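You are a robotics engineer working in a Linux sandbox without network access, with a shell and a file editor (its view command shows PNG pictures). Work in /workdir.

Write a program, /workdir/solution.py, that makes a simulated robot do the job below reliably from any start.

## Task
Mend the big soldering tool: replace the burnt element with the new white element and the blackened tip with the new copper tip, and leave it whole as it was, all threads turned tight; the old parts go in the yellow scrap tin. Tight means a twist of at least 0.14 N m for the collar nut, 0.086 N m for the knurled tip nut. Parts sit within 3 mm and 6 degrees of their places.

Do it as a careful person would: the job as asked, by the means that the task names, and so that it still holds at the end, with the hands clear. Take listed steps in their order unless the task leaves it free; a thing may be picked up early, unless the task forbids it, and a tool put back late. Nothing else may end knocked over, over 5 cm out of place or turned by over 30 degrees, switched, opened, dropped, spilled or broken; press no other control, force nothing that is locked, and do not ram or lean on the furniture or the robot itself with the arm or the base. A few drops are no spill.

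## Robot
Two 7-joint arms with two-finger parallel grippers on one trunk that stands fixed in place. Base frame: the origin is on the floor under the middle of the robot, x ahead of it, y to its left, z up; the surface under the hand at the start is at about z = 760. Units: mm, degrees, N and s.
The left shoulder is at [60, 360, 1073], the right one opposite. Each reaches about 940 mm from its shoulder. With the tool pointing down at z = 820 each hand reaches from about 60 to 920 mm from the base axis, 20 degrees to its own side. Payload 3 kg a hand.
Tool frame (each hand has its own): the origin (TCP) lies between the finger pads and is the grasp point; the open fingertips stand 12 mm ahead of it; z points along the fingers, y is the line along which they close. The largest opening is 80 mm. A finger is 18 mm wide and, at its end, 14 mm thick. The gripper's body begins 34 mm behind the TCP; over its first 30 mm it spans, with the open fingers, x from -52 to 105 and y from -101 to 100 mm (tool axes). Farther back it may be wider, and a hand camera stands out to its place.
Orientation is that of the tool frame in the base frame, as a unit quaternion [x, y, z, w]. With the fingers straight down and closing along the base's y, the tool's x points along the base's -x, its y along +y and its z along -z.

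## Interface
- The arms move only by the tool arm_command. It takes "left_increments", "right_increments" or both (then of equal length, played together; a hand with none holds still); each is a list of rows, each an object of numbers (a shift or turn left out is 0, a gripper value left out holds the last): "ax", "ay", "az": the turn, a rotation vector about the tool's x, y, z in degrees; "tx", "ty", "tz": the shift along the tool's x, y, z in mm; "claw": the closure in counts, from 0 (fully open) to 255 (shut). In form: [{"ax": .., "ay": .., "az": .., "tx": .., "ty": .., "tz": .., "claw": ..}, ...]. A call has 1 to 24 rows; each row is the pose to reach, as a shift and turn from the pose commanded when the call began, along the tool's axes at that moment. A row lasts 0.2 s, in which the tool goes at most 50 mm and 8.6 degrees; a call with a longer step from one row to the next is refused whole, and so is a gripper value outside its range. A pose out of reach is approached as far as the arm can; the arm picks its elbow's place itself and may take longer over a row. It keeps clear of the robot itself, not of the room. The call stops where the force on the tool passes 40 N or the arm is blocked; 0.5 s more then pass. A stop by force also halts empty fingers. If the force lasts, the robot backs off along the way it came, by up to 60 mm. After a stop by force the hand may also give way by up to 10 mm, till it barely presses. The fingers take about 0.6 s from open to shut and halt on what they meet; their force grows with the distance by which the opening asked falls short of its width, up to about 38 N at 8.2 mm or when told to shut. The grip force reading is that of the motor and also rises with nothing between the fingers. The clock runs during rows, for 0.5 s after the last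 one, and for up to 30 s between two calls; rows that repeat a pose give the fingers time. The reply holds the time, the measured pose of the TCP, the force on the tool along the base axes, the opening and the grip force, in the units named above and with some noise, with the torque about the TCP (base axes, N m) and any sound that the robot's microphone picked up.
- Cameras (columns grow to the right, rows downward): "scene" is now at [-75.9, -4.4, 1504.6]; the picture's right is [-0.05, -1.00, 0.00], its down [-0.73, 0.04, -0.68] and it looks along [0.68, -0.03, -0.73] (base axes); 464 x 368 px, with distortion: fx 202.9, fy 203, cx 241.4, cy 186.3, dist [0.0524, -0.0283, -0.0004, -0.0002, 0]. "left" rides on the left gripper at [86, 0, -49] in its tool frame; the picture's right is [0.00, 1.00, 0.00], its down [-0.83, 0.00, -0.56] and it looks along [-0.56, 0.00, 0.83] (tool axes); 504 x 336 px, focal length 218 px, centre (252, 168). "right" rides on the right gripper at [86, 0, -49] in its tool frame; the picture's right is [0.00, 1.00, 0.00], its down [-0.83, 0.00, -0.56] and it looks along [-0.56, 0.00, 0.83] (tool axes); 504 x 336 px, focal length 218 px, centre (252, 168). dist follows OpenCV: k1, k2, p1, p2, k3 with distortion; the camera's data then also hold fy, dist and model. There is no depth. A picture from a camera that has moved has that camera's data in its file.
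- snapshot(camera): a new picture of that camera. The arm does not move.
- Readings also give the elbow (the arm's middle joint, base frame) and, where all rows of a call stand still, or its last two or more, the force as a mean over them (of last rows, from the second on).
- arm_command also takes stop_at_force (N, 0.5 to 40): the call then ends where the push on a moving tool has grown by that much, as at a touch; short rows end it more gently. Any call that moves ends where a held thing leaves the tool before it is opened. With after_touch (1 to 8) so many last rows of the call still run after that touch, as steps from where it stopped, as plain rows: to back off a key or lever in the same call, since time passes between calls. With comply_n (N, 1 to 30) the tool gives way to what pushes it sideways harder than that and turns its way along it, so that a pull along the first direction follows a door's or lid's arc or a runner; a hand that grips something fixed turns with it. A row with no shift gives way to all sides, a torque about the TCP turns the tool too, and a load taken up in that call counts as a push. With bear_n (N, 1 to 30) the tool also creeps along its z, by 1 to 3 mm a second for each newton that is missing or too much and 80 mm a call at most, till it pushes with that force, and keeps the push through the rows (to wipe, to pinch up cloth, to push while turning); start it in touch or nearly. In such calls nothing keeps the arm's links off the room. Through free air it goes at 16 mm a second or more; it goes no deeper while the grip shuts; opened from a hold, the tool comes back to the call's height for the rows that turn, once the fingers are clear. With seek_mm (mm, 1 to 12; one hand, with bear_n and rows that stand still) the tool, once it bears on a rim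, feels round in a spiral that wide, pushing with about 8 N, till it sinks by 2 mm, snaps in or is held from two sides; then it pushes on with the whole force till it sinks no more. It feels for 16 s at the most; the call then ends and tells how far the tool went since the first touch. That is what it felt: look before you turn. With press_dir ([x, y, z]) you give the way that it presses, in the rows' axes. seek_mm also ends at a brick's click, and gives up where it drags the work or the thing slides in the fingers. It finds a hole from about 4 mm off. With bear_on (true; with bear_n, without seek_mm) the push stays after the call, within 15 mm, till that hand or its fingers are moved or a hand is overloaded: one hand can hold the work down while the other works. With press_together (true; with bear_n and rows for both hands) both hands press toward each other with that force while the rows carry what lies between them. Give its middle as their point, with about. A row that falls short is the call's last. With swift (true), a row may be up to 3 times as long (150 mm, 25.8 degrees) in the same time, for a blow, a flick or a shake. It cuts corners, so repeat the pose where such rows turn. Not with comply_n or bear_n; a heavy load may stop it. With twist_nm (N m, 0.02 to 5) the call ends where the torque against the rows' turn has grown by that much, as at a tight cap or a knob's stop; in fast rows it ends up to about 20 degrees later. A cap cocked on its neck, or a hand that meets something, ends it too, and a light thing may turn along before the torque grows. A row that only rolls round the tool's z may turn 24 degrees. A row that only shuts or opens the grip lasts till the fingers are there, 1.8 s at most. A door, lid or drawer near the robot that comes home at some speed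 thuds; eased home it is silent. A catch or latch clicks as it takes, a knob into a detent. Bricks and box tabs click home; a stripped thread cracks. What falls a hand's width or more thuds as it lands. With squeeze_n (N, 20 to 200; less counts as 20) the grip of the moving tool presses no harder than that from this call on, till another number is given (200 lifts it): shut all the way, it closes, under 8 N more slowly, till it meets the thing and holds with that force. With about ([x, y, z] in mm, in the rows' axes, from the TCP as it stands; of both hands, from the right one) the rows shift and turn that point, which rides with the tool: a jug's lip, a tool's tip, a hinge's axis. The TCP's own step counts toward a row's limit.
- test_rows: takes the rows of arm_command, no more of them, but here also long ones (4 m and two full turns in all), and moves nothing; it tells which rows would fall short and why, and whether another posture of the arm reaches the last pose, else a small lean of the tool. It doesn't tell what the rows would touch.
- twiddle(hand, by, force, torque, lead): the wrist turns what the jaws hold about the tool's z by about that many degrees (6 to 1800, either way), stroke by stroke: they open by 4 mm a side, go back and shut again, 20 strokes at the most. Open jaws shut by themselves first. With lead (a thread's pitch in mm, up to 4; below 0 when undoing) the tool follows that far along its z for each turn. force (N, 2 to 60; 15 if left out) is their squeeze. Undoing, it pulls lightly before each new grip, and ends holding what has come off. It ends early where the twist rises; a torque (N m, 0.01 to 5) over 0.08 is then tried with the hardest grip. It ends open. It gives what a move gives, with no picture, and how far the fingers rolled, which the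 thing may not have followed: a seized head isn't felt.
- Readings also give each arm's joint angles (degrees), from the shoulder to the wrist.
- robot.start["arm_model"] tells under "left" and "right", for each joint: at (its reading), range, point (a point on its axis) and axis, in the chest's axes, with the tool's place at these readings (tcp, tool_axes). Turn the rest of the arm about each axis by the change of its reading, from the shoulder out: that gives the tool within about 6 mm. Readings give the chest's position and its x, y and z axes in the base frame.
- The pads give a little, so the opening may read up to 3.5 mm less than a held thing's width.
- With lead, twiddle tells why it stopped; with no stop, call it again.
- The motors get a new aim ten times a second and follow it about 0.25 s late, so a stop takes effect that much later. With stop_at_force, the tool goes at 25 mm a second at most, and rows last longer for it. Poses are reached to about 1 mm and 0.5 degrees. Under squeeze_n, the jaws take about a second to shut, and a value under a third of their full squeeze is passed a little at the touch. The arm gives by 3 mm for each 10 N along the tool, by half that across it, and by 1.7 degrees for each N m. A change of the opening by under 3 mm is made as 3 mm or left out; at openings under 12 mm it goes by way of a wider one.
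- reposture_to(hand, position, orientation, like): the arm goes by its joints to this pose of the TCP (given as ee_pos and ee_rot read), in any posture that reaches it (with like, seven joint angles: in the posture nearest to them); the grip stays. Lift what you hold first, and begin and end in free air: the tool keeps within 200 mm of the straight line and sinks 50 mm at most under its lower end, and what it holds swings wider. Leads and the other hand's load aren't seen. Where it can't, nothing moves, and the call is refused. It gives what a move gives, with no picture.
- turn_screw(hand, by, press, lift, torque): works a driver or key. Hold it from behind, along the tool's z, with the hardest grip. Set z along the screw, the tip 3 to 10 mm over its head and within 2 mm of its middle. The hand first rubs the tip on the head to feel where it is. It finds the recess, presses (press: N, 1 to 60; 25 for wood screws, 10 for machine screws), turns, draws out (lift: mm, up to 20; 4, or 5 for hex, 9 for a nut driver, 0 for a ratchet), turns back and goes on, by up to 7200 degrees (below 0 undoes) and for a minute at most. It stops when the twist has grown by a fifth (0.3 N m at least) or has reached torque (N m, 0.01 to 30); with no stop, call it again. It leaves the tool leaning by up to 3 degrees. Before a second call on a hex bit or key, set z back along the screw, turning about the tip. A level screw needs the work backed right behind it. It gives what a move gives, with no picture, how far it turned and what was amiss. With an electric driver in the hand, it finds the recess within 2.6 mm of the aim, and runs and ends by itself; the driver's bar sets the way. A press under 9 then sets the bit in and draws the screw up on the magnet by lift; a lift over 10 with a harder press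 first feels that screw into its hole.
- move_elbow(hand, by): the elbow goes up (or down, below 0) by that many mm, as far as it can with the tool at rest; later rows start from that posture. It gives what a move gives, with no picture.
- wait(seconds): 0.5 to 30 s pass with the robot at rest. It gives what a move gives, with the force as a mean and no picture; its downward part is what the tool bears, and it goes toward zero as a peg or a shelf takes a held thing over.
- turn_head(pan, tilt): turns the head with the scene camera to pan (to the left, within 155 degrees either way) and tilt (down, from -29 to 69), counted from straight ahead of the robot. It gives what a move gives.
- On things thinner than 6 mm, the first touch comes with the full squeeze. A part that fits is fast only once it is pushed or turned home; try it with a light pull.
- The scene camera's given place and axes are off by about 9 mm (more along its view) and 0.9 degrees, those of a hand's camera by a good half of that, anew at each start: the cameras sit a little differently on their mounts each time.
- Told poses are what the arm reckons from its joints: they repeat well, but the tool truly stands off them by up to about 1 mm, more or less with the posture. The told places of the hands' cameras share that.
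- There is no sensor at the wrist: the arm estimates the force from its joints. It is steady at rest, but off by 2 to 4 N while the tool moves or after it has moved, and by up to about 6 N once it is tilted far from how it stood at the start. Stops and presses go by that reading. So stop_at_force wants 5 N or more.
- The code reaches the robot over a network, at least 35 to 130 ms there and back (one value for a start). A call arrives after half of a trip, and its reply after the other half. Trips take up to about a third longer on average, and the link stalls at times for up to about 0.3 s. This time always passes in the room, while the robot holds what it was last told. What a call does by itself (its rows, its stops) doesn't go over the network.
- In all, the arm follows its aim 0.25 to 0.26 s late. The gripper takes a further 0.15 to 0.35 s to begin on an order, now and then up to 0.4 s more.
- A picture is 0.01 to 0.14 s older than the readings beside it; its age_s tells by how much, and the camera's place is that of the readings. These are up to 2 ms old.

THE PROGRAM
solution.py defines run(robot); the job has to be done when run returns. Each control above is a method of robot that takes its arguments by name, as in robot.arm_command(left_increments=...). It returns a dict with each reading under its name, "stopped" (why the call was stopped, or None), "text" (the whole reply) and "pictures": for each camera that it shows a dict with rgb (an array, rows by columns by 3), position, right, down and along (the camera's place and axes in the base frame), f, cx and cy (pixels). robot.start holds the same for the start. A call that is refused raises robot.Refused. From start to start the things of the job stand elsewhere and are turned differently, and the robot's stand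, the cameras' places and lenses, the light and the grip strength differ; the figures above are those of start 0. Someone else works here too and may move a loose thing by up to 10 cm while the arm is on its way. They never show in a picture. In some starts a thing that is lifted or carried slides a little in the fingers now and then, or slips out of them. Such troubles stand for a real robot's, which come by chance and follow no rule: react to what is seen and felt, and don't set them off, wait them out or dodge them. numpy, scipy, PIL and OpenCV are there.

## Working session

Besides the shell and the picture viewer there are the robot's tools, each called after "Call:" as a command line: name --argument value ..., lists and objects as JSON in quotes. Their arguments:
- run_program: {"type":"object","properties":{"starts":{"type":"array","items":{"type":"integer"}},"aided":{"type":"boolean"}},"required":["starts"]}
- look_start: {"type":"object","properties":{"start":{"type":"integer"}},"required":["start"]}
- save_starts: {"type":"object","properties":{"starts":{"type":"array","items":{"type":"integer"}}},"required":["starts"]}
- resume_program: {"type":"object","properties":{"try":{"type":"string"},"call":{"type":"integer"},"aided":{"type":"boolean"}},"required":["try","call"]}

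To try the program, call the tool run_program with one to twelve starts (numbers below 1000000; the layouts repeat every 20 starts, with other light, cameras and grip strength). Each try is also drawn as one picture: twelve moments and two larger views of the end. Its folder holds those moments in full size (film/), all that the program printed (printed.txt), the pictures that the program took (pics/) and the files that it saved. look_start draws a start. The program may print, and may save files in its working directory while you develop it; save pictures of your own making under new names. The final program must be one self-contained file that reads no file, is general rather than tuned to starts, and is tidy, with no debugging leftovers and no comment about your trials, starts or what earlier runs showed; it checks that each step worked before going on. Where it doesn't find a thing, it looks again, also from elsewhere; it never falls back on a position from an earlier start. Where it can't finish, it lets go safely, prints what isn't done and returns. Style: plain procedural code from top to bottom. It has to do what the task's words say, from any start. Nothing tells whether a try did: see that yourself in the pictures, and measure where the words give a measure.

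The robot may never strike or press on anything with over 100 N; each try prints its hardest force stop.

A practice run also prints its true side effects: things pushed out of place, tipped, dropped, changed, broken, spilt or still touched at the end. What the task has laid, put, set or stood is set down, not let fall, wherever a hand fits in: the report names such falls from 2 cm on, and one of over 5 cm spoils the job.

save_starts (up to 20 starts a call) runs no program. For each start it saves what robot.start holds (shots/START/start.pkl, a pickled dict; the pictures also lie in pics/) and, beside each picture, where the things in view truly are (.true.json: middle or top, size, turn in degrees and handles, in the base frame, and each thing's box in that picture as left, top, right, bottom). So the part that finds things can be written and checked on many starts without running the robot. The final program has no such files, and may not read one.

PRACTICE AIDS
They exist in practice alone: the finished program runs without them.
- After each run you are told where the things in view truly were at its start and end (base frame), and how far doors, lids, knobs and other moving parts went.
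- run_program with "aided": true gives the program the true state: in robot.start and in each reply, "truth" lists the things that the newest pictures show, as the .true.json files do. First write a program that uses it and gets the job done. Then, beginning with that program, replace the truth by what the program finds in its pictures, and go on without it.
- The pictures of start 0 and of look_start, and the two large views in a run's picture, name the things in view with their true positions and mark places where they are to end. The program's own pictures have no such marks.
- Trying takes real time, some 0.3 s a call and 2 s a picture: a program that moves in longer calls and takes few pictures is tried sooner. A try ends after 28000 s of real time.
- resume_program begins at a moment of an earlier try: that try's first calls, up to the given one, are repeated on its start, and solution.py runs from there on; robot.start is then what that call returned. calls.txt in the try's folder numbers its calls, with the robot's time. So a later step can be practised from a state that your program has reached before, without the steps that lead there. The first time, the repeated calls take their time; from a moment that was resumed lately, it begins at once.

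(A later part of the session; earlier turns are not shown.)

```bash
cd /workdir; sed -n 1232,1245p runs/043_start128/log.txt | cut -c1-220; echo ======; sed -n 336,372p runs/043_start155/log.txt | cut -c1-220; echo =====; sed -n 1058,1095p runs/043_start155/log.txt | cut -c1-220
```

```text
792 press_element<close_up<run p 448.7,-149.3,927.7 y35 t0 e 0,0.3,1.3 er -0.1,-0.3,-0.1 F 0.3,0.2,2.4 M -0.15,-0.09,0.09 w 0.0 g 22.8 J 13,-4,16,148,2,36,-8 stop_at_force=5
  # GIVEUP the white element is not in its socket
793 jaws<release<let_go p 448.5,-150,925.6 y35 t0 e -0.2,-0.4,-0.8 er 0.3,-0,-0.1 F 0.5,0.1,0.1 M -0.1,0.15,0.14 w 16.0 g 0.1 J 13,-4,16,148,2,36,-8
     | heard: snap
794 rise<let_go<run p 447.7,-150.4,1038.1 y35 t0 e -1,-0.8,-0.3 er 0.3,-0.1,-0.1 F 0.2,0,-1.6 M -0.09,0.06,-0.05 w 16.0 g 0.1 J 14,-17,14,142,5,55,-11
======
229 jaws<undo_collar<run p 563.7,-71.2,881.3 y182 t-77 e 1.1,1.1,0.3 er -0.2,-0.1,-0.2 F 0.5,0.2,0.4 M -0.17,0.07,-0.26 w 54.1 g 0.0 J 37,22,2,136,-137,61,-16
230 swing<undo_collar<run p 564.8,-69.3,882.1 y92 t-77 e -0.7,-0.1,1.1 er 0.3,-0.1,-0.2 F -2.2,-3.2,-1.3 M 0.32,0.37,-0.44 w 54.1 g 0.1 J 42,56,6,74,-52,114,-34
231 jaws<grip_collar<undo_collar p 565.6,-69.2,881.9 y92 t-77 e 0.1,0,0.9 er 0.3,-0.2,-0.2 F 1.5,-1.6,-0.7 M 0.35,0.36,-0.43 w 38.2 g 24.9 J 42,56,6,74,-52,114,-34
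232 swing<undo_collar<run p 563.2,-71.4,882.5 y182 t-77 e 0.6,0.9,1 er 0.1,-0.1,-0.1 F 4.8,2.4,0.4 M 0.08,-0.06,-0.22 w 38.2 g 25.5 J 38,22,1,136,-137,60,-15
      T shield:565,-71,878-910/-114/0 collar:565,-71,858-890/48/0
233 jaws<undo_collar<run p 563.2,-71.3,882.3 y182 t-77 e 0.6,1,0.8 er 0.1,-0.1,0 F 0.2,-1,0.2 M 0.02,0.03,-0.22 w 54.1 g 0.1 J 38,22,1,136,-137,60,-15
      T shield:565,-71,878-910/-113/0
234 swing<undo_collar<run p 564.7,-69.2,882.1 y92 t-77 e -0.8,0,0.6 er 0,-0.1,-0 F -3.6,-4.8,-1 M 0.39,0.27,-0.25 w 54.1 g 0.0 J 43,56,5,75,-51,114,-34
235 jaws<grip_collar<undo_collar p 564.9,-69.1,882.5 y92 t-77 e -0.6,0.1,1 er 0,-0.2,-0.1 F -2.1,-3.3,-0.3 M 0.36,0.26,-0.28 w 38.2 g 24.8 J 43,56,5,75,-51,114,-34
      T shield:565,-71,878-910/-114/0 collar:565,-71,858-890/47/0
236 swing<undo_collar<run p 563.2,-71.4,882.4 y182 t-77 e 0.6,0.9,0.9 er 0.3,-0.2,-0.1 F 6.9,3,0.3 M 0.01,0,-0.24 w 38.2 g 24.7 J 40,22,-0,136,-137,60,-15
      T shield:565,-71,878-910/-113/0 collar:565,-71,858-890/137/1
237 undo_collar<run p 562.6,-71.4,884.9 y182 t-77 e 0,0,0 er 0,0,0 F -0.8,-0.7,2 M 0.01,0.11,-0.24 w 38.2 g 25.6 J 39,21,-0,137,-137,60,-15 stop_at_force=8
     | stopped in row 4 (right hand): the force on the tool passed its limit at 40 N (the readings are from after the
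      T barrel:565,-71,876-938/-111/0 shield:565,-71,878-910/-118/0 collar:565,-71,858-891/138/2
238 undo_collar<run p 562.6,-71.4,884.9 y182 t-77 e -0,0.9,3.4 er 0.4,-0.2,0.1 F -1.5,0,9.1 M -0.08,0.19,-0.26 w 38.2 g 24.6 J 40,21,-0,137,-137,60,-15
      T collar:565,-71,858-891/137/2
239 jaws<undo_collar<run p 562.6,-71.4,884.8 y182 t-77 e -0,0.9,3.3 er 0.4,-0.2,0.1 F -0.5,-0.6,0.7 M -0.03,0.03,-0.24 w 54.1 g 0.0 J 39,21,-0,137,-137,60,-15
      T collar:566,-71,858-890/137/0
240 swing<undo_collar<run p 565,-69.7,881.3 y92 t-77 e -0.5,-0.5,-0.2 er 0.3,0.1,-0.2 F -1.1,-3,-0.9 M 0.35,0.32,-0.47 w 54.1 g 0.0 J 44,56,4,74,-50,114,-35
241 jaws<grip_collar<undo_collar p 565.3,-69.6,881.4 y92 t-77 e -0.2,-0.4,-0.1 er 0.1,0.1,-0.1 F -0.1,-2.5,-1 M 0.34,0.3,-0.54 w 38.2 g 24.8 J 44,56,4,74,-50,114,-35
      T collar:565,-71,858-890/137/0
242 swing<undo_collar<run p 563.3,-71.5,881.7 y182 t-77 e 0.7,0.8,0.2 er 0.3,-0.3,0 F 6.9,2.6,0.9 M 0.04,0,-0.18 w 38.2 g 24.9 J 41,22,-2,136,-137,60,-14
      T shield:565,-71,878-910/-117/0 collar:565,-71,858-890/-133/1
243 undo_collar<run p 562.5,-73.1,885.2 y182 t-77 e -0.1,-0.8,-0.3 er 0,0.1,-0.2 F 0.7,-1.5,-1.8 M -0.1,-0.14,-0.25 w 38.2 g 25.5 J 40,21,-2,137,-137,60,-15 stop_at_force=8
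      T barrel:565,-72,876-938/-111/0 shield:564,-72,878-910/-117/0 collar:565,-72,861-895/-133/2
244 undo_collar<run p 563.4,-71.3,883.2 y182 t-77 e 0.8,1,0 er 0.4,-0.4,0.1 F 0,-0.9,2 M -0.11,0.06,-0.28 w 38.2 g 24.9 J 40,22,-2,136,-137,60,-14 stop_at_force=6
     | stopped in row 4 (right hand): the force on the tool changed by as much as was asked; the commanded pose now l
      T barrel:566,-71,876-938/-111/0 shield:566,-71,878-910/-124/0 collar:566,-71,858-891/-132/1
245 jaws<leave_collar<undo_collar p 562.5,-72.3,883.7 y182 t-77 e -0.1,-0,0.5 er -0.1,0.1,-0.3 F 0.9,0.2,-0.2 M -0.05,0,-0.35 w 58.2 g 0.1 J 41,21,-2,136,-136,60,-15
      T collar:566,-71,858-890/-132/0
246 leave_collar<undo_collar<run p 494.2,-74.9,890.3 y182 t-77 e -0.2,-0.6,0 er 0,0.1,-0.2 F 0.9,-1.5,0.1 M -0.07,0,-0.31 w 58.2 g 0.2 J 44,15,2,147,-131,64,-15
247 leave_collar<undo_collar<run p 494.2,-74.1,1035.8 y182 t-77 e -0.2,0.2,0.3 er -0.1,0.2,-0.3 F -0.2,-1.6,0.2 M -0.08,-0.12,-0.19 w 58.2 g 0.0 J 42,-9,1,149,-123,50,-33
248 rise<leave_collar<undo_collar p 494.3,-74.3,1035.9 y182 t0 e -0.1,-0,0.4 er -0,0.1,-0.3 F -0.7,-0.1,1.1 M 0.14,0.01,0.07 w 58.2 g 0.1 J 50,-2,-17,127,-1,56,-148
  # STEP lift off barrel, shield and collar
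249 over_tool<take<transfer p 565.1,-72.1,1035.7 y182 t0 e -0.5,0.1,0.2 er -0,0.2,-0.1 F -2.3,-1.8,0.2 M 0.07,-0.04,-0.03 w 29.2 g 0.1 J 47,8,-18,114,3,58,-154
250 over_tool<take<transfer p 565.6,-72.2,1035.6 y34 t0 e 0,0,0.1 er 0.1,-0.2,-0.2 F -1.6,-2.4,0.8 M 0.14,-0.01,-0.03 w 29.2 g 0.0 J 57,9,-29,114,5,58,-8
=====
666 look<collar_lift<undo_collar p 515.3,-21.9,889.8 y135 t-77 e -0.3,-0.3,-0.5 er -0.1,0.1,-0 F -2.4,-3.1,0 M 0.29,0.18,-0.09 w 58.5 g 0.1 J 38,37,20,112,-81,94,-31
667 snap right look<collar_lift<undo_collar
  # COLLAR 96.2 0.33 true [0.4 1.2 6.5] yaw -159 tilt 0
668 close_in<undo_collar<close_up p 549.5,-56,884.5 y135 t-77 e -0.3,0.2,-1 er -0.1,0.1,-0 F -1.5,-2.4,-1.1 M 0.18,0.18,-0.17 w 58.5 g 0.1 J 35,36,18,114,-84,90,-31
669 close_in<undo_collar<close_up p 563.8,-70.8,880.8 y135 t-77 e 0.3,-0.7,-0.2 er -0.1,0.1,-0 F -4.2,-1.2,0.8 M 0.22,0.3,-0.15 w 58.5 g 0.2 J 34,36,16,114,-86,88,-31 stop_at_force=12
670 swing<undo_collar<close_up p 565,-69.3,881.8 y92 t-77 e -0.5,-0.1,0.8 er 0.4,0.2,-0.1 F -1.9,-2.2,-1.7 M 0.28,0.28,-0.34 w 58.5 g 0.0 J 37,56,14,74,-56,117,-32
671 jaws<grip_collar<undo_collar p 565.5,-69.6,881.7 y92 t-77 e -0,-0.4,0.7 er 0.1,0.2,-0 F -3.1,-3,2.3 M 0.35,0.43,-0.29 w 38.5 g 25.0 J 37,57,14,74,-56,117,-32
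      T collar:566,-71,858-890/-160/0
672 swing<undo_collar<close_up p 564.2,-71.2,881.6 y182 t-77 e 1.6,1.1,0.1 er -0,0.2,0.2 F 6.3,3.6,-0.4 M 0.03,-0.11,-0.28 w 38.4 g 24.6 J 28,22,10,137,-138,62,-18
      T shield:565,-71,878-910/70/0 copper:565,-71,922-980/146/0 collar:565,-71,859-890/-70/0 knurled:566,-71,929-946/47/0
673 jaws<undo_collar<close_up p 564.1,-71.1,881.2 y182 t-77 e 1.5,1.2,-0.3 er -0,0.2,0.2 F 0.8,-1.6,-0.2 M -0.1,-0.03,-0.15 w 54.4 g 0.0 J 28,22,10,137,-138,62,-18
      T collar:565,-71,858-890/-70/0
674 swing<undo_collar<close_up p 565.6,-69.7,881.3 y92 t-77 e 0.1,-0.5,-0.2 er 0,0.1,-0.2 F -2.6,-2.9,0.1 M 0.38,0.3,-0.22 w 54.4 g 0.0 J 38,57,12,74,-56,117,-32
675 jaws<grip_collar<undo_collar p 565.4,-69.6,881.1 y92 t-77 e -0.1,-0.4,-0.4 er -0.1,0.1,-0.1 F -3.5,-2.8,0 M 0.32,0.4,-0.2 w 38.4 g 24.4 J 38,57,12,74,-56,117,-32
676 swing<undo_collar<close_up p 563.9,-71.2,881.7 y182 t-77 e 1.3,1.1,0.2 er 0.1,-0.2,0.3 F 7.8,5.3,0.2 M 0.04,-0.09,-0.24 w 38.4 g 24.8 J 30,22,9,137,-138,62,-17
      T collar:565,-71,859-891/20/0
677 undo_collar<close_up<run p 562.2,-72.8,885.7 y182 t-77 e -0.4,-0.5,0.2 er -0.1,0.1,-0.1 F 0.7,0,-0.8 M -0.1,0.04,-0.32 w 38.4 g 25.6 J 30,21,9,137,-138,62,-18 stop_at_force=8
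      T barrel:565,-72,876-938/78/0 shield:563,-72,878-910/69/0 copper:564,-73,922-980/145/0 sleeve:564,-73,940-958/-19/0 white:565,-72,850-916/-151/2 collar:564,-72,861-896/19/4 knurled:564,-72,929-946/46/0
678 undo_collar<close_up<run p 562.7,-71.4,883.5 y182 t-77 e 0,0,0 er 0,0,0 F -1.2,-0.7,-0.2 M -0.1,-0.02,-0.31 w 38.2 g 24.8 J 30,22,9,137,-138,62,-17 stop_at_force=6
     | stopped in row 4 (right hand): the force on the tool passed its limit at 40 N (the readings are from after the
      T barrel:566,-71,876-938/78/0 shield:566,-71,878-910/73/0 copper:565,-71,922-980/145/0 sleeve:566,-71,940-958/-19/0 white:566,-71,850-916/-152/0 collar:566,-71,858-890/19/1 knurled:566,-71,929-946/46/0
679 jaws<leave_collar<undo_collar p 562.8,-71.3,883.5 y182 t-77 e 0.1,0.1,0 er 0,0,0 F -1.2,-0.7,0.1 M -0.09,-0.02,-0.3 w 58.2 g 0.1 J 30,22,9,137,-138,62,-17
      T collar:566,-71,858-890/18/0
680 leave_collar<undo_collar<close_up p 494.4,-74.2,890.3 y182 t-77 e -0,0.5,0 er 0.2,-0.2,0.1 F 2,-1.3,-0.4 M -0.06,0.08,-0.22 w 58.2 g 0.0 J 33,15,12,147,-133,66,-16
681 leave_collar<undo_collar<close_up p 495,-74.2,1035.9 y182 t-77 e 0.6,0.5,0.4 er 0.1,0.3,-0 F 0.8,-1.5,-0.1 M -0.02,-0.01,-0.14 w 58.2 g 0.1 J 31,-9,12,149,-124,48,-32
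682 rise<leave_collar<undo_collar p 494.5,-73.8,1035.7 y182 t0 e 0.1,0.9,0.2 er 0.2,-0.1,0 F -0.5,-0.9,0 M 0.21,0.13,-0.03 w 58.2 g 0.2 J 41,-2,-7,127,-0,55,-148
683 over_tool<take<transfer p 566,-72.1,1034.8 y182 t0 e 0.4,0.1,-0.7 er 0.1,0.1,-0.1 F -1.8,-2.9,0 M 0.32,-0.11,-0.04 w 36.1 g 0.2 J 38,8,-9,114,2,58,-153
684 over_tool<take<transfer p 565.9,-72.2,1035.8 y34 t0 e 0.3,0,0.3 er -0.2,-0.2,-0.3 F -2.6,-1.2,1 M 0.09,-0.02,-0.06 w 36.1 g 0.0 J 43,8,-14,114,2,58,-6
685 over_tool<take<transfer p 566,-72.2,1035.4 y-10 t0 e 0.4,0,-0.1 er 0.2,0.1,-0.3 F -1,-1.4,0.5 M 0.15,-0.01,-0.05 w 36.1 g 0.0 J 50,8,-21,114,4,58,37
686 settle<take<transfer p 565.8,-72.1,970 y-10 t0 e 0.2,0.1,-0 er 0.2,0.2,-0.2 F -2,-0.2,1.6 M 0.01,0,0.04 w 36.1 g 0.0 J 48,13,-20,118,6,50,35
687 take<transfer<close_up p 566.2,-72.1,947.8 y-10 t0 e 0.6,0.1,-0.2 er 0.2,0.1,-0.2 F -1.5,-1,1.3 M 0.08,0.08,0.04 w 36.1 g 0.1 J 48,15,-19,119,7,47,35 stop_at_force=8
688 jaws<take<transfer p 566.2,-72.1,947.8 y-10 t0 e 0.6,0.1,-0.2 er 0.2,0.1,-0.2 F -1.4,-1.3,1 M 0.08,0.09,0.07 w 20.4 g 25.0 J 48,15,-19,119,7,47,35
      T barrel:566,-71,876-938/78/1 shield:566,-71,878-910/74/1 copper:565,-72,922-980/145/1 sleeve:565,-72,940-958/-20/1 knurled:565,-72,929-946/46/1
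  # HELD head grip [ 0.4 -0.  71.3] true-est [-0.2  0.8  0.5] tilt 1
689 take<transfer<close_up p 565.9,-72.2,953.6 y-10 t0 e 0.3,0,-0.4 er 0.2,0.1,-0.2 F -1.6,-0.6,-0.5 M 0.06,-0.02,0.05 w 20.4 g 25.0 J 48,15,-19,119,7,48,35 stop_at_force=12
      T barrel:565,-71,882-944/78/1 shield:566,-71,883-916/74/1 copper:565,-72,928-986/145/1 sleeve:565,-72,946-964/-20/1 knurled:565,-71,935-952/46/1
690 take<transfer<close_up p 565.9,-71.5,986.2 y-10 t0 e 0.3,0.7,0.2 er 0.2,0.1,-0.2 F -0.4,-0.9,-3.1 M 0.02,0.18,-0.02 w 20.4 g 25.1 J 48,12,-19,117,5,52,36 stop_at_force=12
      T barrel:565,-70,914-976/78/1 shield:566,-71,916-948/74/1 copper:565,-71,960-1018/145/1 sleeve:565,-71,978-996/-20/1 collar:566,-70,889-921/18/1 knurled:565,-71,967-985/46/1
```

```bash
cd /workdir; grep -n "knurled:" runs/043_start155/log.txt | sed -E 's/^([0-9]+):.*(knurled:[^ ]+).*/\1 \2/' | tail -40 | tr '\n' ';'; echo; grep -n "barrel:" runs/043_start155/log.txt | sed -E 's/^([0-9]+):.*(barrel:[^ ]+).*/\1 \2/' | tail -50 | tr '\n' ';'
```

```text
1028 knurled:566,-72,931-948/46/1;1030 knurled:567,-70,930-947/-134/0;1032 knurled:566,-70,930-947/-134/0;1038 knurled:567,-72,930-947/-134/1;1040 knurled:566,-71,929-946/46/0;1067 knurled:566,-71,929-946/47/0;1075 knurled:564,-72,929-946/46/0;1078 knurled:566,-71,929-946/46/0;1090 knurled:565,-72,929-946/46/1;1093 knurled:565,-71,935-952/46/1;1095 knurled:565,-71,967-985/46/1;1102 knurled:565,-72,1017-1035/46/1;1104 knurled:430,-121,1017-1034/46/1;1106 knurled:431,-121,1017-1034/46/1;1112 knurled:431,-122,865-883/46/1;1114 knurled:431,-121,853-870/46/0;1116 knurled:432,-121,853-870/46/0;1118 knurled:431,-122,853-870/46/1;1122 knurled:431,-122,828-846/46/1;1124 knurled:431,-122,816-833/46/1;1127 knurled:431,-122,813-830/46/0;1130 knurled:431,-121,813-830/46/0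;1160 knurled:431,-123,813-831/46/1;1163 knurled:431,-122,819-837/46/1;1165 knurled:431,-123,851-869/46/1;1167 knurled:430,-122,1018-1035/46/1;1169 knurled:565,-72,1017-1034/46/1;1171 knurled:565,-72,1017-1035/46/1;1176 knurled:565,-71,1017-1035/46/1;1178 knurled:565,-71,1021-1038/46/1;1180 knurled:566,-71,1008-1026/46/1;1182 knurled:566,-72,1009-1027/46/2;1184 knurled:565,-71,1007-1025/46/1;1186 knurled:565,-71,1009-1027/46/2;1188 knurled:566,-72,984-1001/46/2;1190 knurled:565,-72,958-976/46/2;1192 knurled:566,-72,933-951/47/1;1194 knurled:566,-72,933-950/47/1;1197 knurled:566,-71,929-946/47/1;1200 knurled:566,-71,929-946/47/0;
983 barrel:566,-70,877-939/46/1;985 barrel:566,-70,877-939/46/0;993 barrel:566,-72,876-940/46/2;995 barrel:566,-71,876-939/-19/1;997 barrel:567,-71,877-939/-19/0;999 barrel:566,-70,877-939/-19/0;1004 barrel:567,-71,876-939/-19/1;1006 barrel:566,-71,876-939/-99/1;1008 barrel:567,-71,877-939/-99/0;1010 barrel:566,-71,877-939/-99/0;1019 barrel:565,-71,877-939/114/1;1021 barrel:566,-71,877-939/114/0;1028 barrel:566,-71,877-939/114/1;1030 barrel:567,-70,876-938/79/0;1032 barrel:566,-70,876-938/79/0;1038 barrel:566,-71,876-938/79/1;1040 barrel:566,-71,876-938/79/0;1075 barrel:565,-72,876-938/78/0;1078 barrel:566,-71,876-938/78/0;1090 barrel:566,-71,876-938/78/1;1093 barrel:565,-71,882-944/78/1;1095 barrel:565,-70,914-976/78/1;1097 barrel:565,-71,914-976/78/1;1102 barrel:565,-71,964-1026/78/1;1104 barrel:430,-121,963-1026/78/1;1106 barrel:431,-121,964-1026/78/1;1112 barrel:431,-122,812-875/78/1;1114 barrel:431,-121,799-862/78/0;1116 barrel:432,-121,800-862/79/0;1118 barrel:431,-122,799-862/78/1;1120 barrel:431,-121,799-862/78/1;1122 barrel:431,-122,775-837/78/1;1124 barrel:431,-121,762-825/78/1;1127 barrel:431,-121,760-822/78/0;1160 barrel:431,-122,760-823/78/1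;1163 barrel:431,-122,766-829/78/1;1165 barrel:431,-122,798-861/78/1;1167 barrel:430,-122,964-1027/78/1;1169 barrel:565,-71,963-1026/78/1;1171 barrel:565,-71,964-1026/78/1;1178 barrel:565,-71,968-1030/78/1;1180 barrel:566,-71,955-1018/78/1;1182 barrel:566,-72,955-1018/78/2;1184 barrel:565,-71,954-1017/78/1;1186 barrel:566,-70,956-1019/78/2;1188 barrel:566,-71,930-993/78/2;1190 barrel:565,-71,905-968/78/2;1192 barrel:566,-71,880-942/79/1;1197 barrel:566,-71,876-938/79/1;1200 barrel:566,-71,876-938/79/0;
```

```bash
cd /workdir; cat dev/nutturns.py; sed -n 873,1053p runs/043_start155/log.txt | grep -v "settle<turn_nut\|^[0-9]* turn_nut" | cut -c1-200 | sed -E 's/ J [-0-9,]+//; s/ er [-0-9.,]+//' | head -130
```

```text
import sys,re,glob
w=lambda a:(a+180)%360-180
for d in sorted(sum((glob.glob(f'/workdir/runs/{t}_*') for t in sys.argv[1:]),[])):
    T={};on=False;o=[];last=None;pend=False
    for l in open(d+'/log.txt'):
        if 'STEP' in l: on='tighten the tip nut' in l
        if l.startswith('      T '):
            for m in re.finditer(r'(\S+):(-?\d+),(-?\d+),(-?\d+)-(-?\d+)/(-?\d+)/(-?\d+)',l): T[m[1]]=tuple(map(int,m.groups()[1:]))
        elif on and re.match(r'\d+ ',l):
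            if pend: o.append('%d/%d'%(T['knurled'][2]-928,w(T['barrel'][4]-last))); pend=False
            if 'bear_n' in l: pend=True; last=T['barrel'][4]
    if o: print(d[-11:],*o)
  # HOLD tip nut 0.0 0.26
  # HELD tip nut look [ 0.1 -0.  18.1] true-est [0.1 0.  0.3] tilt 1
548 lower<feel_in<build_in p 566.2,-74.1,1036.2 y-10 t0 e 0.5,-1.9,0.7 F -2,-1.1,0.2 M 0.2,-0.08,-0.03 w 19.6 g 25.3
      T knurled:566,-74,1018-1035/60/1
549 lower<feel_in<build_in p 566.2,-74.1,1026.4 y-10 t0 e 0.5,-1.9,1.8 F -1.9,-1.6,1.4 M 0.23,-0.02,0.02 w 19.6 g 25.1
      T knurled:566,-74,1008-1025/60/1
550 settle<lower<feel_in p 565.7,-71.6,1012.2 y-10 t0 e -0,0.6,-0.4 F -0.5,-1.3,2 M 0.07,0.1,0.07 w 19.6 g 25.3
      T knurled:565,-71,994-1011/60/1
551 settle<lower<feel_in p 565.7,-71.9,1012.1 y-10 t0 e -0,0.3,-0.5 F -0.5,-1.1,2 M 0.01,0.08,0.12 w 19.6 g 24.8
      T knurled:565,-72,994-1011/60/1
552 settle<lower<feel_in p 565.9,-72.9,1013.2 y-10 t0 e 0.2,-0.7,0.6 F -1.3,0.9,-0.4 M -0.08,0.01,0.01 w 19.6 g 25.5
      T knurled:565,-73,995-1012/60/1
553 settle<lower<feel_in p 565.6,-72.2,1012.1 y-10 t0 e -0.1,0,-0.5 F -0.3,-2,-0.4 M 0.21,0.13,0.07 w 19.6 g 25.2
      T knurled:565,-72,994-1011/60/1
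554 lower<feel_in<build_in p 565.2,-72,987.4 y-10 t0 e -0.5,0.2,-0.6 F -1.6,-1.4,3.2 M 0.15,-0.05,0.02 w 19.6 g 25.0 stop_at_force=6
      T knurled:565,-72,969-987/60/1
555 lower<feel_in<build_in p 565.3,-72.1,963.2 y-10 t0 e -0.4,0.1,-0.2 F -2.4,-0.4,2.5 M 0.1,-0.21,-0.02 w 19.6 g 24.5 stop_at_force=6
      T knurled:565,-72,945-962/60/1
556 lower<feel_in<build_in p 565.3,-72.3,953 y-10 t0 e -0.4,-0.1,-0.6 F -1.5,0.7,1.9 M -0.04,0.05,0.08 w 19.6 g 25.5 stop_at_force=6
      T barrel:565,-71,877-939/-123/1 shield:565,-71,879-911/-135/1 copper:565,-72,923-981/44/1 sleeve:565,-72,941-959/-115/1 white:566,-71,851-917/-20/1 knurled:565,-72,935-952/60/1
557 lower<feel_in<build_in p 565.9,-71.8,951.1 y-10 t0 e 0.2,0.4,0 F -2.4,0.3,2.8 M 0.05,-0.05,-0.02 w 19.6 g 25.1 stop_at_force=5
     | stopped in row 7 (right hand): the force on the tool changed by as much as was asked; the commanded pose now l
      T barrel:566,-71,877-939/-122/0 shield:565,-71,879-911/-135/0 copper:566,-71,923-981/44/0 sleeve:566,-71,941-959/-115/0 white:565,-71,851-917/-22/0 knurled:565,-71,933-950/61/0
  # HELD tip nut down 0.5 [ 0.1 -0.  18.1] true-est [0.9 0.6 0. ] tilt 0
558 jaws<release<build_in p 565.9,-71.8,951 y-10 t0 e 0.2,0.4,-0.1 F -2.4,-0.2,2.2 M 0,-0.04,-0.01 w 35.7 g 0.0
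      T knurled:566,-71,933-950/61/0
559 build_in<transfer<run p 565,-72.4,993.9 y-10 t0 e -0.6,-0.2,-0.6 F -0.9,-0.6,0.4 M 0.01,0.06,0.04 w 35.7 g 0.0
560 look<build_in<transfer p 565.1,-72.6,994.2 y-10 t0 e -0.5,-0.4,-0.3 F -0.7,-1,1.6 M 0.05,0.07,0.09 w 35.7 g 0.0
561 snap right look<build_in<transfer
  # BUILT tip nut 0 0.26 true [0.4 1.2 0.5] yaw 61 tilt 0
  # STEP tighten the tip nut
562 over_tool<turn_nut<tighten_nut p 565.1,-72.7,994.2 y-10 t0 e -0.5,-0.5,-0.3 F -0.7,-1,1.6 M 0.05,0.05,0.09 w 31.6 g 0.0
563 over_tool<turn_nut<tighten_nut p 565.4,-72.6,994.5 y138 t0 e -0.2,-0.4,-0 F -1.6,0.7,0.6 M -0.04,0.04,-0.02 w 31.6 g 0.0
564 over_tool<turn_nut<tighten_nut p 565.4,-73,994.3 y190 t0 e -0.2,-0.8,-0.2 F -0.8,0.1,-0.1 M 0.08,0.06,0.07 w 31.6 g 0.1
569 jaws<turn_nut<tighten_nut p 565.7,-72.3,952.8 y190 t0 e 0.1,-0.1,-0.3 F -1,-0.5,-1.2 M 0.09,0.02,0.03 w 20.2 g 25.5
      T barrel:566,-72,877-939/-122/0 copper:566,-72,923-981/43/0 sleeve:566,-72,941-959/-115/0 white:566,-71,851-917/-22/0 knurled:566,-72,933-950/61/0
570 roll<turn_nut<tighten_nut p 566.7,-72.3,952.2 y10 t0 e 1.1,-0.1,4.1 F -0.9,-1.1,8.8 M 0.18,-0.05,-0.03 w 20.2 g 25.2 bear_n=8
      T barrel:566,-71,876-939/131/1 shield:566,-71,878-911/118/1 copper:567,-72,922-981/-64/1 sleeve:567,-72,940-959/138/1 white:566,-71,851-917/-128/1 knurled:567,-72,932-950/-120/1
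571 jaws<turn_nut<tighten_nut p 566.7,-72.5,952.4 y10 t0 e 1.1,-0.3,4.3 F -1.2,-0.9,2.4 M 0.2,-0.03,-0.03 w 32.2 g 0.1
      T barrel:566,-71,877-939/131/0 shield:566,-71,879-911/118/0 copper:566,-71,923-981/-64/0 sleeve:566,-71,941-959/138/0 white:566,-70,851-917/-129/0 knurled:566,-71,933-950/-120/0
      T barrel:565,-70,877-939/131/0 shield:566,-70,879-911/118/0 copper:565,-71,923-981/-64/0 sleeve:565,-71,941-959/138/0 knurled:565,-70,933-950/-120/0
573 roll<turn_nut<tighten_nut p 565.6,-72.3,953.7 y190 t0 e 0,-0.1,0.1 F -1.1,-1.3,0.3 M 0.18,0.02,0 w 32.2 g 0.0
      T barrel:565,-71,877-939/131/0
575 jaws<turn_nut<tighten_nut p 565.6,-72.6,952.8 y190 t0 e 0,-0.4,0.2 F -0.2,-1.7,0.8 M 0.15,0.1,-0.02 w 20.2 g 24.9
      T barrel:565,-72,877-939/131/1 shield:566,-71,879-911/118/1 copper:566,-73,923-981/-64/1 sleeve:566,-73,941-959/138/1 white:566,-71,851-918/-129/1 knurled:566,-72,932-950/-120/1
576 roll<turn_nut<tighten_nut p 566.3,-71.8,951.9 y10 t0 e 0.7,0.4,3.5 F -0.7,-0.8,7.4 M 0.01,0,0 w 20.2 g 24.9 bear_n=8
      T barrel:566,-71,876-939/-2/1 shield:566,-71,878-911/-15/1 copper:567,-71,923-981/163/1 sleeve:567,-71,941-959/5/1 white:566,-71,851-917/99/1 knurled:567,-71,932-950/59/1
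577 jaws<turn_nut<tighten_nut p 566.3,-71.7,952.1 y10 t0 e 0.7,0.5,3.7 F -1.2,-0.3,1.1 M 0.01,-0.08,0 w 32.1 g 0.2
      T barrel:566,-71,877-939/-6/1 shield:565,-71,879-911/-19/1 copper:566,-71,923-981/157/1 sleeve:566,-71,941-959/-2/1 white:566,-71,851-917/95/1 knurled:566,-71,932-950/55/1
      T barrel:566,-70,877-939/-6/0 shield:565,-71,879-911/-19/0 copper:566,-69,923-981/157/0 sleeve:565,-69,941-959/-2/0 white:565,-70,851-917/95/0 knurled:566,-70,932-950/55/0
579 roll<turn_nut<tighten_nut p 565.4,-72.1,952.9 y190 t0 e -0.2,0.1,-0.2 F -0.9,0.2,0.6 M 0.02,0.17,-0.02 w 32.1 g 0.1
      T barrel:565,-70,877-939/-6/0 copper:565,-69,923-981/157/0 white:565,-71,851-917/95/0
581 jaws<turn_nut<tighten_nut p 565.7,-72.5,952.2 y190 t0 e 0.1,-0.3,0.1 F -1,-0.4,0.5 M 0.09,0.15,0.01 w 19.9 g 24.9
      T barrel:566,-71,877-939/-6/1 shield:566,-72,878-911/-19/1 copper:566,-72,923-981/157/1 sleeve:566,-72,941-959/-3/1 white:566,-71,851-918/95/1 knurled:566,-72,932-950/55/1
582 roll<turn_nut<tighten_nut p 566.3,-72.1,951.6 y10 t0 e 0.7,0.1,3.9 F -2.3,-1.7,8.4 M 0.12,-0.1,0.02 w 19.9 g 24.9 bear_n=8
      T barrel:567,-71,877-939/-122/1 shield:566,-71,879-911/-134/1 copper:566,-72,923-981/41/1 sleeve:567,-72,941-959/-119/1 white:566,-71,851-917/-21/1 knurled:567,-72,932-949/-126/1
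583 jaws<turn_nut<tighten_nut p 566.5,-72.3,951.7 y10 t0 e 0.9,-0.1,4 F -1.4,-1.3,0.6 M 0.13,-0.01,-0.03 w 31.9 g 0.0
      T barrel:566,-72,877-939/-122/1 shield:566,-71,879-911/-135/1 copper:567,-72,923-981/41/1 sleeve:567,-72,941-959/-118/1
      T barrel:566,-71,877-939/-122/0 shield:566,-71,879-911/-135/0 copper:567,-72,923-981/41/0 sleeve:567,-71,941-959/-118/0 white:566,-71,851-917/-21/0 knurled:567,-71,932-949/-126/0
585 roll<turn_nut<tighten_nut p 565.4,-72.3,953.5 y190 t0 e -0.2,-0.1,0.9 F -1.5,-1,1.5 M 0.21,0,-0.04 w 31.9 g 0.1
      T copper:566,-72,923-981/41/0 sleeve:566,-71,941-959/-118/0 knurled:566,-71,932-949/-126/0
590 jaws<turn_nut<tighten_nut p 565.4,-72.3,951.2 y190 t0 e -0.2,-0.1,-0.4 F -2.3,-1.1,1.6 M 0.13,-0.04,0.03 w 20.1 g 24.5
      T barrel:567,-71,877-939/-122/0 copper:567,-72,923-981/41/0 sleeve:567,-71,941-959/-118/0 knurled:567,-72,932-949/-126/0
591 roll<turn_nut<tighten_nut p 566.1,-70.9,950.1 y10 t0 e 0.5,1.3,3.4 F -0.5,-0.4,7.2 M 0.19,0.14,-0.02 w 19.6 g 25.2 bear_n=8
      T barrel:566,-71,877-939/83/0 shield:566,-71,879-911/70/0 copper:566,-71,923-981/-115/0 sleeve:566,-71,941-959/87/0 white:566,-71,851-917/-177/0 knurled:566,-71,932-949/48/0
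592 jaws<turn_nut<tighten_nut p 566.2,-70.9,950.1 y10 t0 e 0.6,1.3,3.4 F -1.4,-0.8,1 M 0.17,0.01,0.03 w 31.6 g 0.1
      T barrel:566,-71,877-939/82/0
594 roll<turn_nut<tighten_nut p 565.6,-71.5,952.9 y190 t0 e 0,0.7,0.8 F -1.8,-0.8,1.3 M 0.12,0.07,-0.08 w 31.6 g 0.1
599 jaws<turn_nut<tighten_nut p 565.2,-72,950.5 y190 t0 e -0.4,0.2,-0.6 F -0.7,-1.7,1.5 M 0.14,0.09,0.05 w 19.6 g 25.4
      T barrel:566,-71,877-939/82/1 shield:566,-71,879-911/70/1 copper:566,-72,923-981/-115/1 sleeve:566,-72,941-959/88/1 white:566,-71,851-917/-177/1 knurled:566,-72,932-949/48/1
600 roll<turn_nut<tighten_nut p 565.7,-71.5,950 y10 t0 e 0.1,0.7,3.4 F -0.2,-0.1,7.3 M -0.07,0.07,0.05 w 19.6 g 24.9 bear_n=8
      T barrel:566,-71,877-939/-61/1 shield:566,-71,879-911/-74/1 copper:566,-71,923-981/101/1 sleeve:566,-71,941-959/-56/1 white:566,-71,851-917/39/0 knurled:566,-71,932-949/-133/1
601 jaws<turn_nut<tighten_nut p 566.2,-71.5,950.1 y10 t0 e 0.6,0.7,3.5 F -0.4,0.4,1.8 M -0.02,0.12,0.06 w 31.6 g 0.1
      T barrel:566,-70,877-939/-62/0 shield:566,-71,879-911/-74/0 copper:566,-70,923-981/101/0 sleeve:566,-71,941-959/-56/0 knurled:566,-71,932-949/-134/0
      T shield:566,-70,879-911/-74/0 sleeve:566,-70,941-959/-56/0 white:566,-70,851-917/39/0 knurled:566,-70,932-949/-134/0
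603 roll<turn_nut<tighten_nut p 565.6,-72.4,951.1 y190 t0 e 0,-0.2,-0.5 F -1.2,-1.6,0.8 M 0.21,-0.01,-0.07 w 31.6 g 0.0
605 jaws<turn_nut<tighten_nut p 565.4,-72.1,950.7 y190 t0 e -0.2,0.1,0.1 F -1.2,-1.4,1.6 M 0.12,0,-0.04 w 19.6 g 25.0
      T barrel:566,-71,877-939/-62/1 shield:566,-71,879-911/-74/1 copper:566,-72,923-981/101/1 sleeve:567,-71,941-959/-57/1 white:566,-71,851-918/39/1 knurled:566,-71,932-949/-134/1
606 roll<turn_nut<tighten_nut p 565.7,-71.8,949.9 y10 t0 e 0.1,0.4,3.2 F -0.7,-0.7,6.9 M 0,0.05,-0.03 w 19.6 g 25.2 bear_n=8
      T barrel:566,-71,877-939/-158/1 shield:566,-71,879-911/-170/1 copper:565,-72,923-981/5/1 sleeve:565,-72,941-959/-154/1 white:566,-71,851-917/-58/1 knurled:565,-71,932-949/46/1
607 jaws<turn_nut<tighten_nut p 565.7,-71.7,949.9 y10 t0 e 0.1,0.5,3.2 F -0.3,0.1,0.4 M 0,0.01,-0.03 w 31.6 g 0.2
      T barrel:566,-71,877-939/-158/0 shield:566,-71,879-911/-170/0 copper:566,-71,923-981/5/0 sleeve:566,-71,941-959/-154/0 white:566,-70,851-917/-58/0 knurled:566,-71,932-949/46/0
609 roll<turn_nut<tighten_nut p 565.8,-72.6,950.5 y190 t0 e 0.2,-0.4,-0.6 F -0.7,-0.7,0 M 0.2,0.04,-0.02 w 31.6 g 0.1
      T shield:566,-70,879-911/-170/0
612 jaws<turn_nut<tighten_nut p 565.6,-71.9,949.5 y190 t0 e 0,0.3,-0.6 F -1.4,-0.9,1 M 0.13,-0.07,0 w 19.6 g 25.2
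      T white:566,-71,851-917/-58/0
613 roll<turn_nut<tighten_nut p 566.5,-71,949.3 y10 t0 e 0.9,1.2,3.3 F -1.4,-0.4,7 M -0.04,0.03,0.1 w 19.6 g 24.9 bear_n=8
      T barrel:566,-70,877-939/46/1 shield:566,-71,879-911/35/1 copper:567,-71,923-981/-151/1 sleeve:566,-71,941-959/51/1 white:566,-71,851-917/147/1 knurled:566,-71,931-949/-134/1
614 jaws<turn_nut<tighten_nut p 566.6,-70.8,949.5 y10 t0 e 1,1.4,3.5 F -1,-0.1,0.3 M 0.01,0.09,0.1 w 31.6 g 0.0
      T barrel:566,-70,877-939/46/0 shield:566,-70,879-911/34/0 copper:566,-70,923-981/-151/0 sleeve:566,-70,941-959/50/0 white:566,-70,851-917/147/0 knurled:566,-70,932-949/-134/0
616 roll<turn_nut<tighten_nut p 566,-71.9,949.7 y190 t0 e 0.4,0.3,-0.9 F -1,-0.2,0.2 M 0.02,0.06,-0.02 w 31.6 g 0.1
621 jaws<turn_nut<tighten_nut p 565.6,-72.6,950.4 y190 t0 e 0,-0.4,0.8 F -1,-0.1,1.5 M -0.09,0.06,-0.11 w 19.6 g 25.1
      T barrel:566,-72,876-940/46/2 shield:566,-71,878-912/35/2 copper:566,-73,923-981/-153/2 sleeve:566,-73,941-959/49/2 white:566,-71,851-918/147/2 knurled:566,-72,931-949/-134/2
622 roll<turn_nut<tighten_nut p 566.6,-72,949.4 y10 t0 e 1,0.2,3.6 F -2.4,-1.1,7.6 M 0.12,0.05,-0.1 w 19.6 g 25.4 bear_n=8
      T barrel:566,-71,876-939/-19/1 shield:566,-71,878-911/-30/1 copper:566,-72,923-981/142/1 sleeve:566,-72,941-959/-16/1 white:566,-71,851-917/82/1 knurled:566,-72,931-949/46/1
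623 jaws<turn_nut<tighten_nut p 566.7,-71.9,949.4 y10 t0 e 1.1,0.3,3.6 F -1.4,-1.4,1.9 M 0.15,0.04,-0.1 w 31.6 g 0.0
      T barrel:567,-71,877-939/-19/0 shield:566,-71,879-911/-31/0 copper:566,-71,923-981/142/0 sleeve:567,-70,941-959/-16/0 white:566,-71,851-917/82/0 knurled:567,-71,931-948/46/0
      T barrel:566,-70,877-939/-19/0 shield:566,-70,879-911/-31/0 sleeve:566,-70,941-959/-16/0 knurled:567,-70,931-948/46/0
625 roll<turn_nut<tighten_nut p 565.3,-73.2,949.7 y190 t0 e -0.3,-1,-0.4 F -2.1,-1.2,1.2 M 0.2,-0.02,-0.08 w 31.6 g 0.1
      T copper:566,-70,923-981/142/0 knurled:566,-70,931-948/46/0
627 jaws<turn_nut<tighten_nut p 565.7,-72.6,949.3 y190 t0 e 0.1,-0.4,0.2 F -2.4,-1,0.5 M 0.12,-0.06,-0.08 w 19.6 g 25.5
      T barrel:567,-71,876-939/-19/1 shield:566,-71,878-911/-31/1 copper:567,-73,923-981/143/1 sleeve:567,-72,941-959/-18/1 white:566,-71,851-918/82/1 knurled:567,-72,931-949/46/1
628 roll<turn_nut<tighten_nut p 566.1,-71.9,948.7 y10 t0 e 0.5,0.3,3.6 F -3.4,0.5,7.6 M 0.08,-0.18,0.05 w 19.6 g 25.3 bear_n=8
      T barrel:566,-71,876-939/-99/1 shield:566,-71,878-911/-110/1 copper:565,-72,923-981/63/1 sleeve:565,-72,941-959/-98/1 white:566,-71,851-917/2/1 knurled:565,-72,931-948/-134/1
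629 jaws<turn_nut<tighten_nut p 566.3,-72,948.8 y10 t0 e 0.7,0.2,3.7 F -4,-0.2,0.5 M 0.1,-0.33,0.04 w 31.6 g 0.1
      T barrel:567,-71,877-939/-99/0 shield:566,-70,879-911/-110/0 copper:566,-71,923-981/63/0 sleeve:567,-71,941-959/-98/0 white:566,-70,851-917/2/0 knurled:567,-71,931-948/-134/0
      T barrel:566,-71,877-939/-99/0 white:566,-71,851-917/2/0
631 roll<turn_nut<tighten_nut p 565.4,-73.2,949.7 y190 t0 e -0.2,-1,-0.4 F 0.2,-1.4,1.1 M 0.15,0.21,-0.06 w 31.6 g 0.2
      T sleeve:566,-71,941-959/-98/0 knurled:566,-71,931-948/-134/0
636 jaws<turn_nut<tighten_nut p 565.1,-71.4,948.8 y190 t0 e -0.5,0.8,-0.3 F -1.7,-1,0.5 M 0.09,-0.03,-0.04 w 19.6 g 24.8
637 roll<turn_nut<tighten_nut p 565.5,-71.5,948.3 y10 t0 e -0.1,0.7,3.8 F -1.3,-0.3,8 M 0.06,0.13,0.03 w 19.6 g 24.7 bear_n=8
      T barrel:565,-71,877-939/114/1 shield:566,-71,879-911/104/1 copper:565,-71,923-981/-83/1 sleeve:565,-71,941-959/116/1 white:566,-71,851-917/-144/1 knurled:565,-71,931-948/46/1
638 jaws<turn_nut<tighten_nut p 565.6,-71.3,948.4 y10 t0 e 0,0.9,3.9 F -2.6,-1,0.4 M 0.06,-0.07,0.02 w 31.6 g 0.0
      T barrel:566,-71,877-939/114/0 shield:566,-71,879-911/104/0 copper:566,-70,923-981/-83/0 sleeve:566,-71,941-959/115/0 white:566,-71,851-917/-145/0 knurled:566,-71,931-948/46/0
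640 roll<turn_nut<tighten_nut p 565.6,-71.9,950.1 y190 t0 e 0,0.3,-0 F -2.5,-0.6,1.5 M 0,-0.09,-0.02 w 31.6 g 0.1
      T copper:566,-71,923-981/-83/0
643 jaws<turn_nut<tighten_nut p 565.4,-72,949.1 y190 t0 e -0.2,0.2,-0 F -2,-0.2,1.3 M 0.09,-0.03,-0.02 w 19.6 g 25.3
      T barrel:566,-71,877-939/114/1 shield:566,-71,879-911/104/1 copper:566,-72,923-981/-86/1 sleeve:566,-72,941-959/110/1 white:566,-71,851-917/-145/1 knurled:566,-72,931-948/46/1
644 roll<turn_nut<tighten_nut p 566.4,-70.6,944.8 y10 t0 e 0.8,1.6,11.4 F -6.1,-2.1,24.3 M -0.08,0.09,0.13 w 19.6 g 24.6 bear_n=24
      T barrel:567,-70,876-938/79/0 shield:566,-70,878-910/70/0 copper:566,-71,922-980/146/0 sleeve:566,-71,940-958/-19/0 white:566,-70,850-916/-151/1 collar:566,-71,858-890/-159/0 knurled:567,-70,930
645 jaws<turn_nut<tighten_nut p 566.4,-70.6,945 y10 t0 e 0.8,1.6,11.6 F -1.2,-0.9,0.7 M 0.04,0.05,0.02 w 31.6 g 0.0
      T barrel:566,-70,876-938/79/0 copper:566,-70,922-980/145/0 sleeve:566,-70,940-958/-19/0 white:566,-70,850-916/-151/0 knurled:566,-70,930-947/-134/0
647 roll<turn_nut<tighten_nut p 565.3,-72.1,949.1 y190 t0 e -0.3,0.1,-1 F -1.8,-1.1,1.2 M 0.18,0.05,0.01 w 31.6 g 0.1
650 jaws<turn_nut<tighten_nut p 565.4,-72.2,949.6 y190 t0 e -0.2,0,0.5 F -1,0.5,1 M 0.01,0.01,0.05 w 19.5 g 25.0
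      T barrel:566,-71,876-938/79/1 shield:566,-71,878-910/70/1 copper:566,-72,922-980/146/1 sleeve:567,-72,940-958/-17/1 white:566,-71,850-916/-151/0 knurled:567,-72,930-947/-134/1
651 roll<turn_nut<tighten_nut p 567.3,-71.1,948.6 y10 t0 e 1.7,1.1,11.6 F -4.6,0.9,24.7 M -0.13,-0.16,-0.03 w 19.5 g 24.4 bear_n=24
      T barrel:566,-71,876-938/79/0 shield:566,-71,878-910/69/0 copper:566,-71,922-980/146/0 sleeve:567,-71,940-958/-18/0 knurled:566,-71,929-946/46/0
652 jaws<turn_nut<tighten_nut p 567.3,-70.9,947.7 y10 t0 e 1.7,1.3,10.7 F -0.8,-0.9,0.4 M 0.1,0.09,0.03 w 32.5 g 0.0
      T sleeve:566,-71,940-958/-18/0
654 roll<turn_nut<tighten_nut p 565.2,-72.2,948.8 y190 t0 e -0.4,0,-1.3 F -0.6,-0.1,0.3 M 0.02,0.15,-0.04 w 32.5 g 0.1
```

```bash
cd /workdir; python3 dev/nutturns.py 036 040 041 042 043 | cut -c1-250; grep -h "# NUT" runs/04[0-3]*/log.txt | awk '{printf "%s/%s ", $3, $4}'
```

```text
036_start61 3/-1 3/-4 2/-1 2/-1 1/-3 1/0 0/-3 0/-2 0/-165 0/-179 0/-169 0/-178
036_start62 3/-1 3/0 2/-1 2/-1 1/-1 1/-2 0/0 0/-3 0/-155 0/-179 0/-169 0/-178
036_start63 3/-1 3/-1 2/0 2/-1 1/-2 1/-1 0/0 0/-2 0/-163 0/-179 0/-166 0/-177
036_start64 3/-4 3/-2 2/-1 2/-4 1/0 1/-1 0/-1 0/-4 0/-162 0/-179 0/-168 0/-178
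036_start73 3/0 3/-4 2/0 2/-3 1/0 1/-1 0/-4 0/-4 0/-165 0/-180 0/-169 0/-178
040_start80 4/-98 4/-111 4/-68 4/-167 3/-121 3/-87 3/-94 3/-134 3/-119 3/-119 1/-16 1/-9 0/-3 0/-1 0/-112 0/-179 0/-180 0/-169 0/-177
040_start82 3/-2 3/-1 2/-5 2/-1 1/-5 1/-1 0/-1 0/-1 0/-163 0/-178 0/-167 0/-179
040_start85 3/-4 3/-2 2/-1 2/-2 1/-1 1/-1 0/-2 0/-3 0/-167 0/-179 0/-169 0/-166
040_start88 3/-5 3/-4 2/-2 2/-3 1/-7 1/-4 0/-3 0/-4 0/-148 0/-180 0/-168 0/-167
040_start89 3/-2 3/-1 2/-1 2/-2 1/-1 1/-1 0/-1 0/-3 0/-167 0/-179 0/-150 0/-178
040_start91 3/-4 3/-3 2/-1 2/-4 1/-2 1/-1 0/-1 0/0 0/-165 0/-179 0/-168 0/-170
040_start95 3/-1 3/0 2/0 2/-2 1/-2 1/-1 0/0 0/-2 0/-167 0/-179 0/-170 0/-178
41_start100 3/-2 3/-2 2/0 2/-2 1/-1 1/-2 0/-1 0/-1 0/-162 0/-180 0/-169 0/-179
41_start101 3/-3 3/-2 2/-3 2/-2 1/-1 1/-2 0/-2 0/-2 0/-173 0/-180 0/-156 0/-178
41_start102 3/0 3/-2 2/-1 2/0 1/-2 1/0 0/-2 0/-2 0/-171 0/-178 0/-167 0/-178
41_start103 3/-2 3/-1 2/-2 2/-1 1/-3 1/-3 0/0 0/-3 0/-161 0/-179 0/-170 0/-179
41_start105 3/-5 3/-4 2/0 2/0 1/0 1/-1 0/-1 0/-2 0/-167 0/-178 0/-170 0/-178
41_start108 3/-1 3/-4 2/-1 2/-3 1/-1 1/-3 0/-2 0/-1 0/-163 0/-171 0/-163 0/-178
41_start111 4/-108 4/-61 3/-49 3/-45 3/-64 2/-44 2/-57 2/-92 2/-64 1/-44 0/-8 0/-71
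41_start113 3/-7 3/-2 2/-6 2/0 1/-2 1/-3 0/-2 0/-3 0/-157 0/-179 0/-169 0/-168
42_start120 3/-4 3/-2 2/-3 2/-3 1/-4 1/0 0/0 0/-1 0/-150 0/-178 0/-169 0/-177
42_start122 3/-1 3/-4 2/-2 2/-2 1/-2 1/-1 0/0 0/-4 0/-163 0/-180 0/-169 0/-178
42_start123 3/-2 3/-1 2/0 2/-2 1/-1 1/-1 0/-3 0/-2 0/-165 0/-179 0/-171 0/-178 0/-180 0/-180 0/-180 0/-179 0/-180 0/-178 0/-179
42_start125 3/-2 3/-1 2/-2 2/-2 1/0 1/-2 0/-1 0/-18 0/-178 0/-179 0/-157 0/-178
42_start128 3/-3 3/-1 2/-1 2/-3 1/-1 1/-2 0/-2 0/-2 0/-166 0/-179 0/-164 0/-180
42_start133 3/-1 3/0 2/-3 2/-1 1/-1 1/0 0/-2 0/-3 0/-165 0/-178 0/-164 0/-178
43_start128 4/-126 4/-126 4/-148 4/-119 4/-138 4/-150 3/-134 3/-138 3/-126 3/-104 2/-9 1/-1 1/-1 0/-3 0/-1 0/-113 0/-179 0/-158 0/-177
43_start140 3/-5 3/-4 2/-2 2/-1 1/-2 1/-1 0/0 0/-1 0/-161 0/-179 0/-170 0/-179
43_start141 3/-5 3/0 2/-1 2/-1 1/-1 1/-2 0/-1 0/-2 0/-168 0/-179 0/-158 0/-177
43_start142 3/-2 3/-3 2/-3 2/-2 1/-1 1/-1 0/-3 0/-3 0/-161 0/-180 0/-170 0/-178
43_start143 3/-2 3/-2 2/-2 2/-4 1/-2 1/-3 0/-3 0/-2 0/-160 0/-177 0/-167 0/-178
43_start145 3/-2 3/-2 2/-2 2/-1 1/-4 1/-6 0/0 0/-4 0/-162 0/-179 0/-166 0/-179
43_start151 3/-4 3/-2 2/-2 2/-2 1/-2 1/-2 0/-2 0/-8 0/-165 0/-179 0/-169 0/-179
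43_start155 4/-107 4/-133 4/-116 4/-155 4/-143 4/-96 3/-156 3/-65 3/-80 3/-147 2/-35 1/0
1.7/0.21 0.7/0.20 0.7/0.27 0.1/0.26 0.0/0.30 -0.5/0.30 0.7/0.28 -0.4/0.25 -0.6/0.23 -0.5/0.28 0.1/0.30 0.7/0.27 0.2/0.26 0.8/0.28 -0.4/0.28 0.5/0.27 0.5/0.27 -0.1/0.29 1.5/0.21 0.9/0.24 0.0/0.23 -0.5/0.27 0.8/0.28 1.5/0.28 -1.1/0.24 0.1/0.26 0.9/0.23 -1.2/0.30 0.8/0.29 0.4/0.23 0.4/0.25 1.2/0.29 
```

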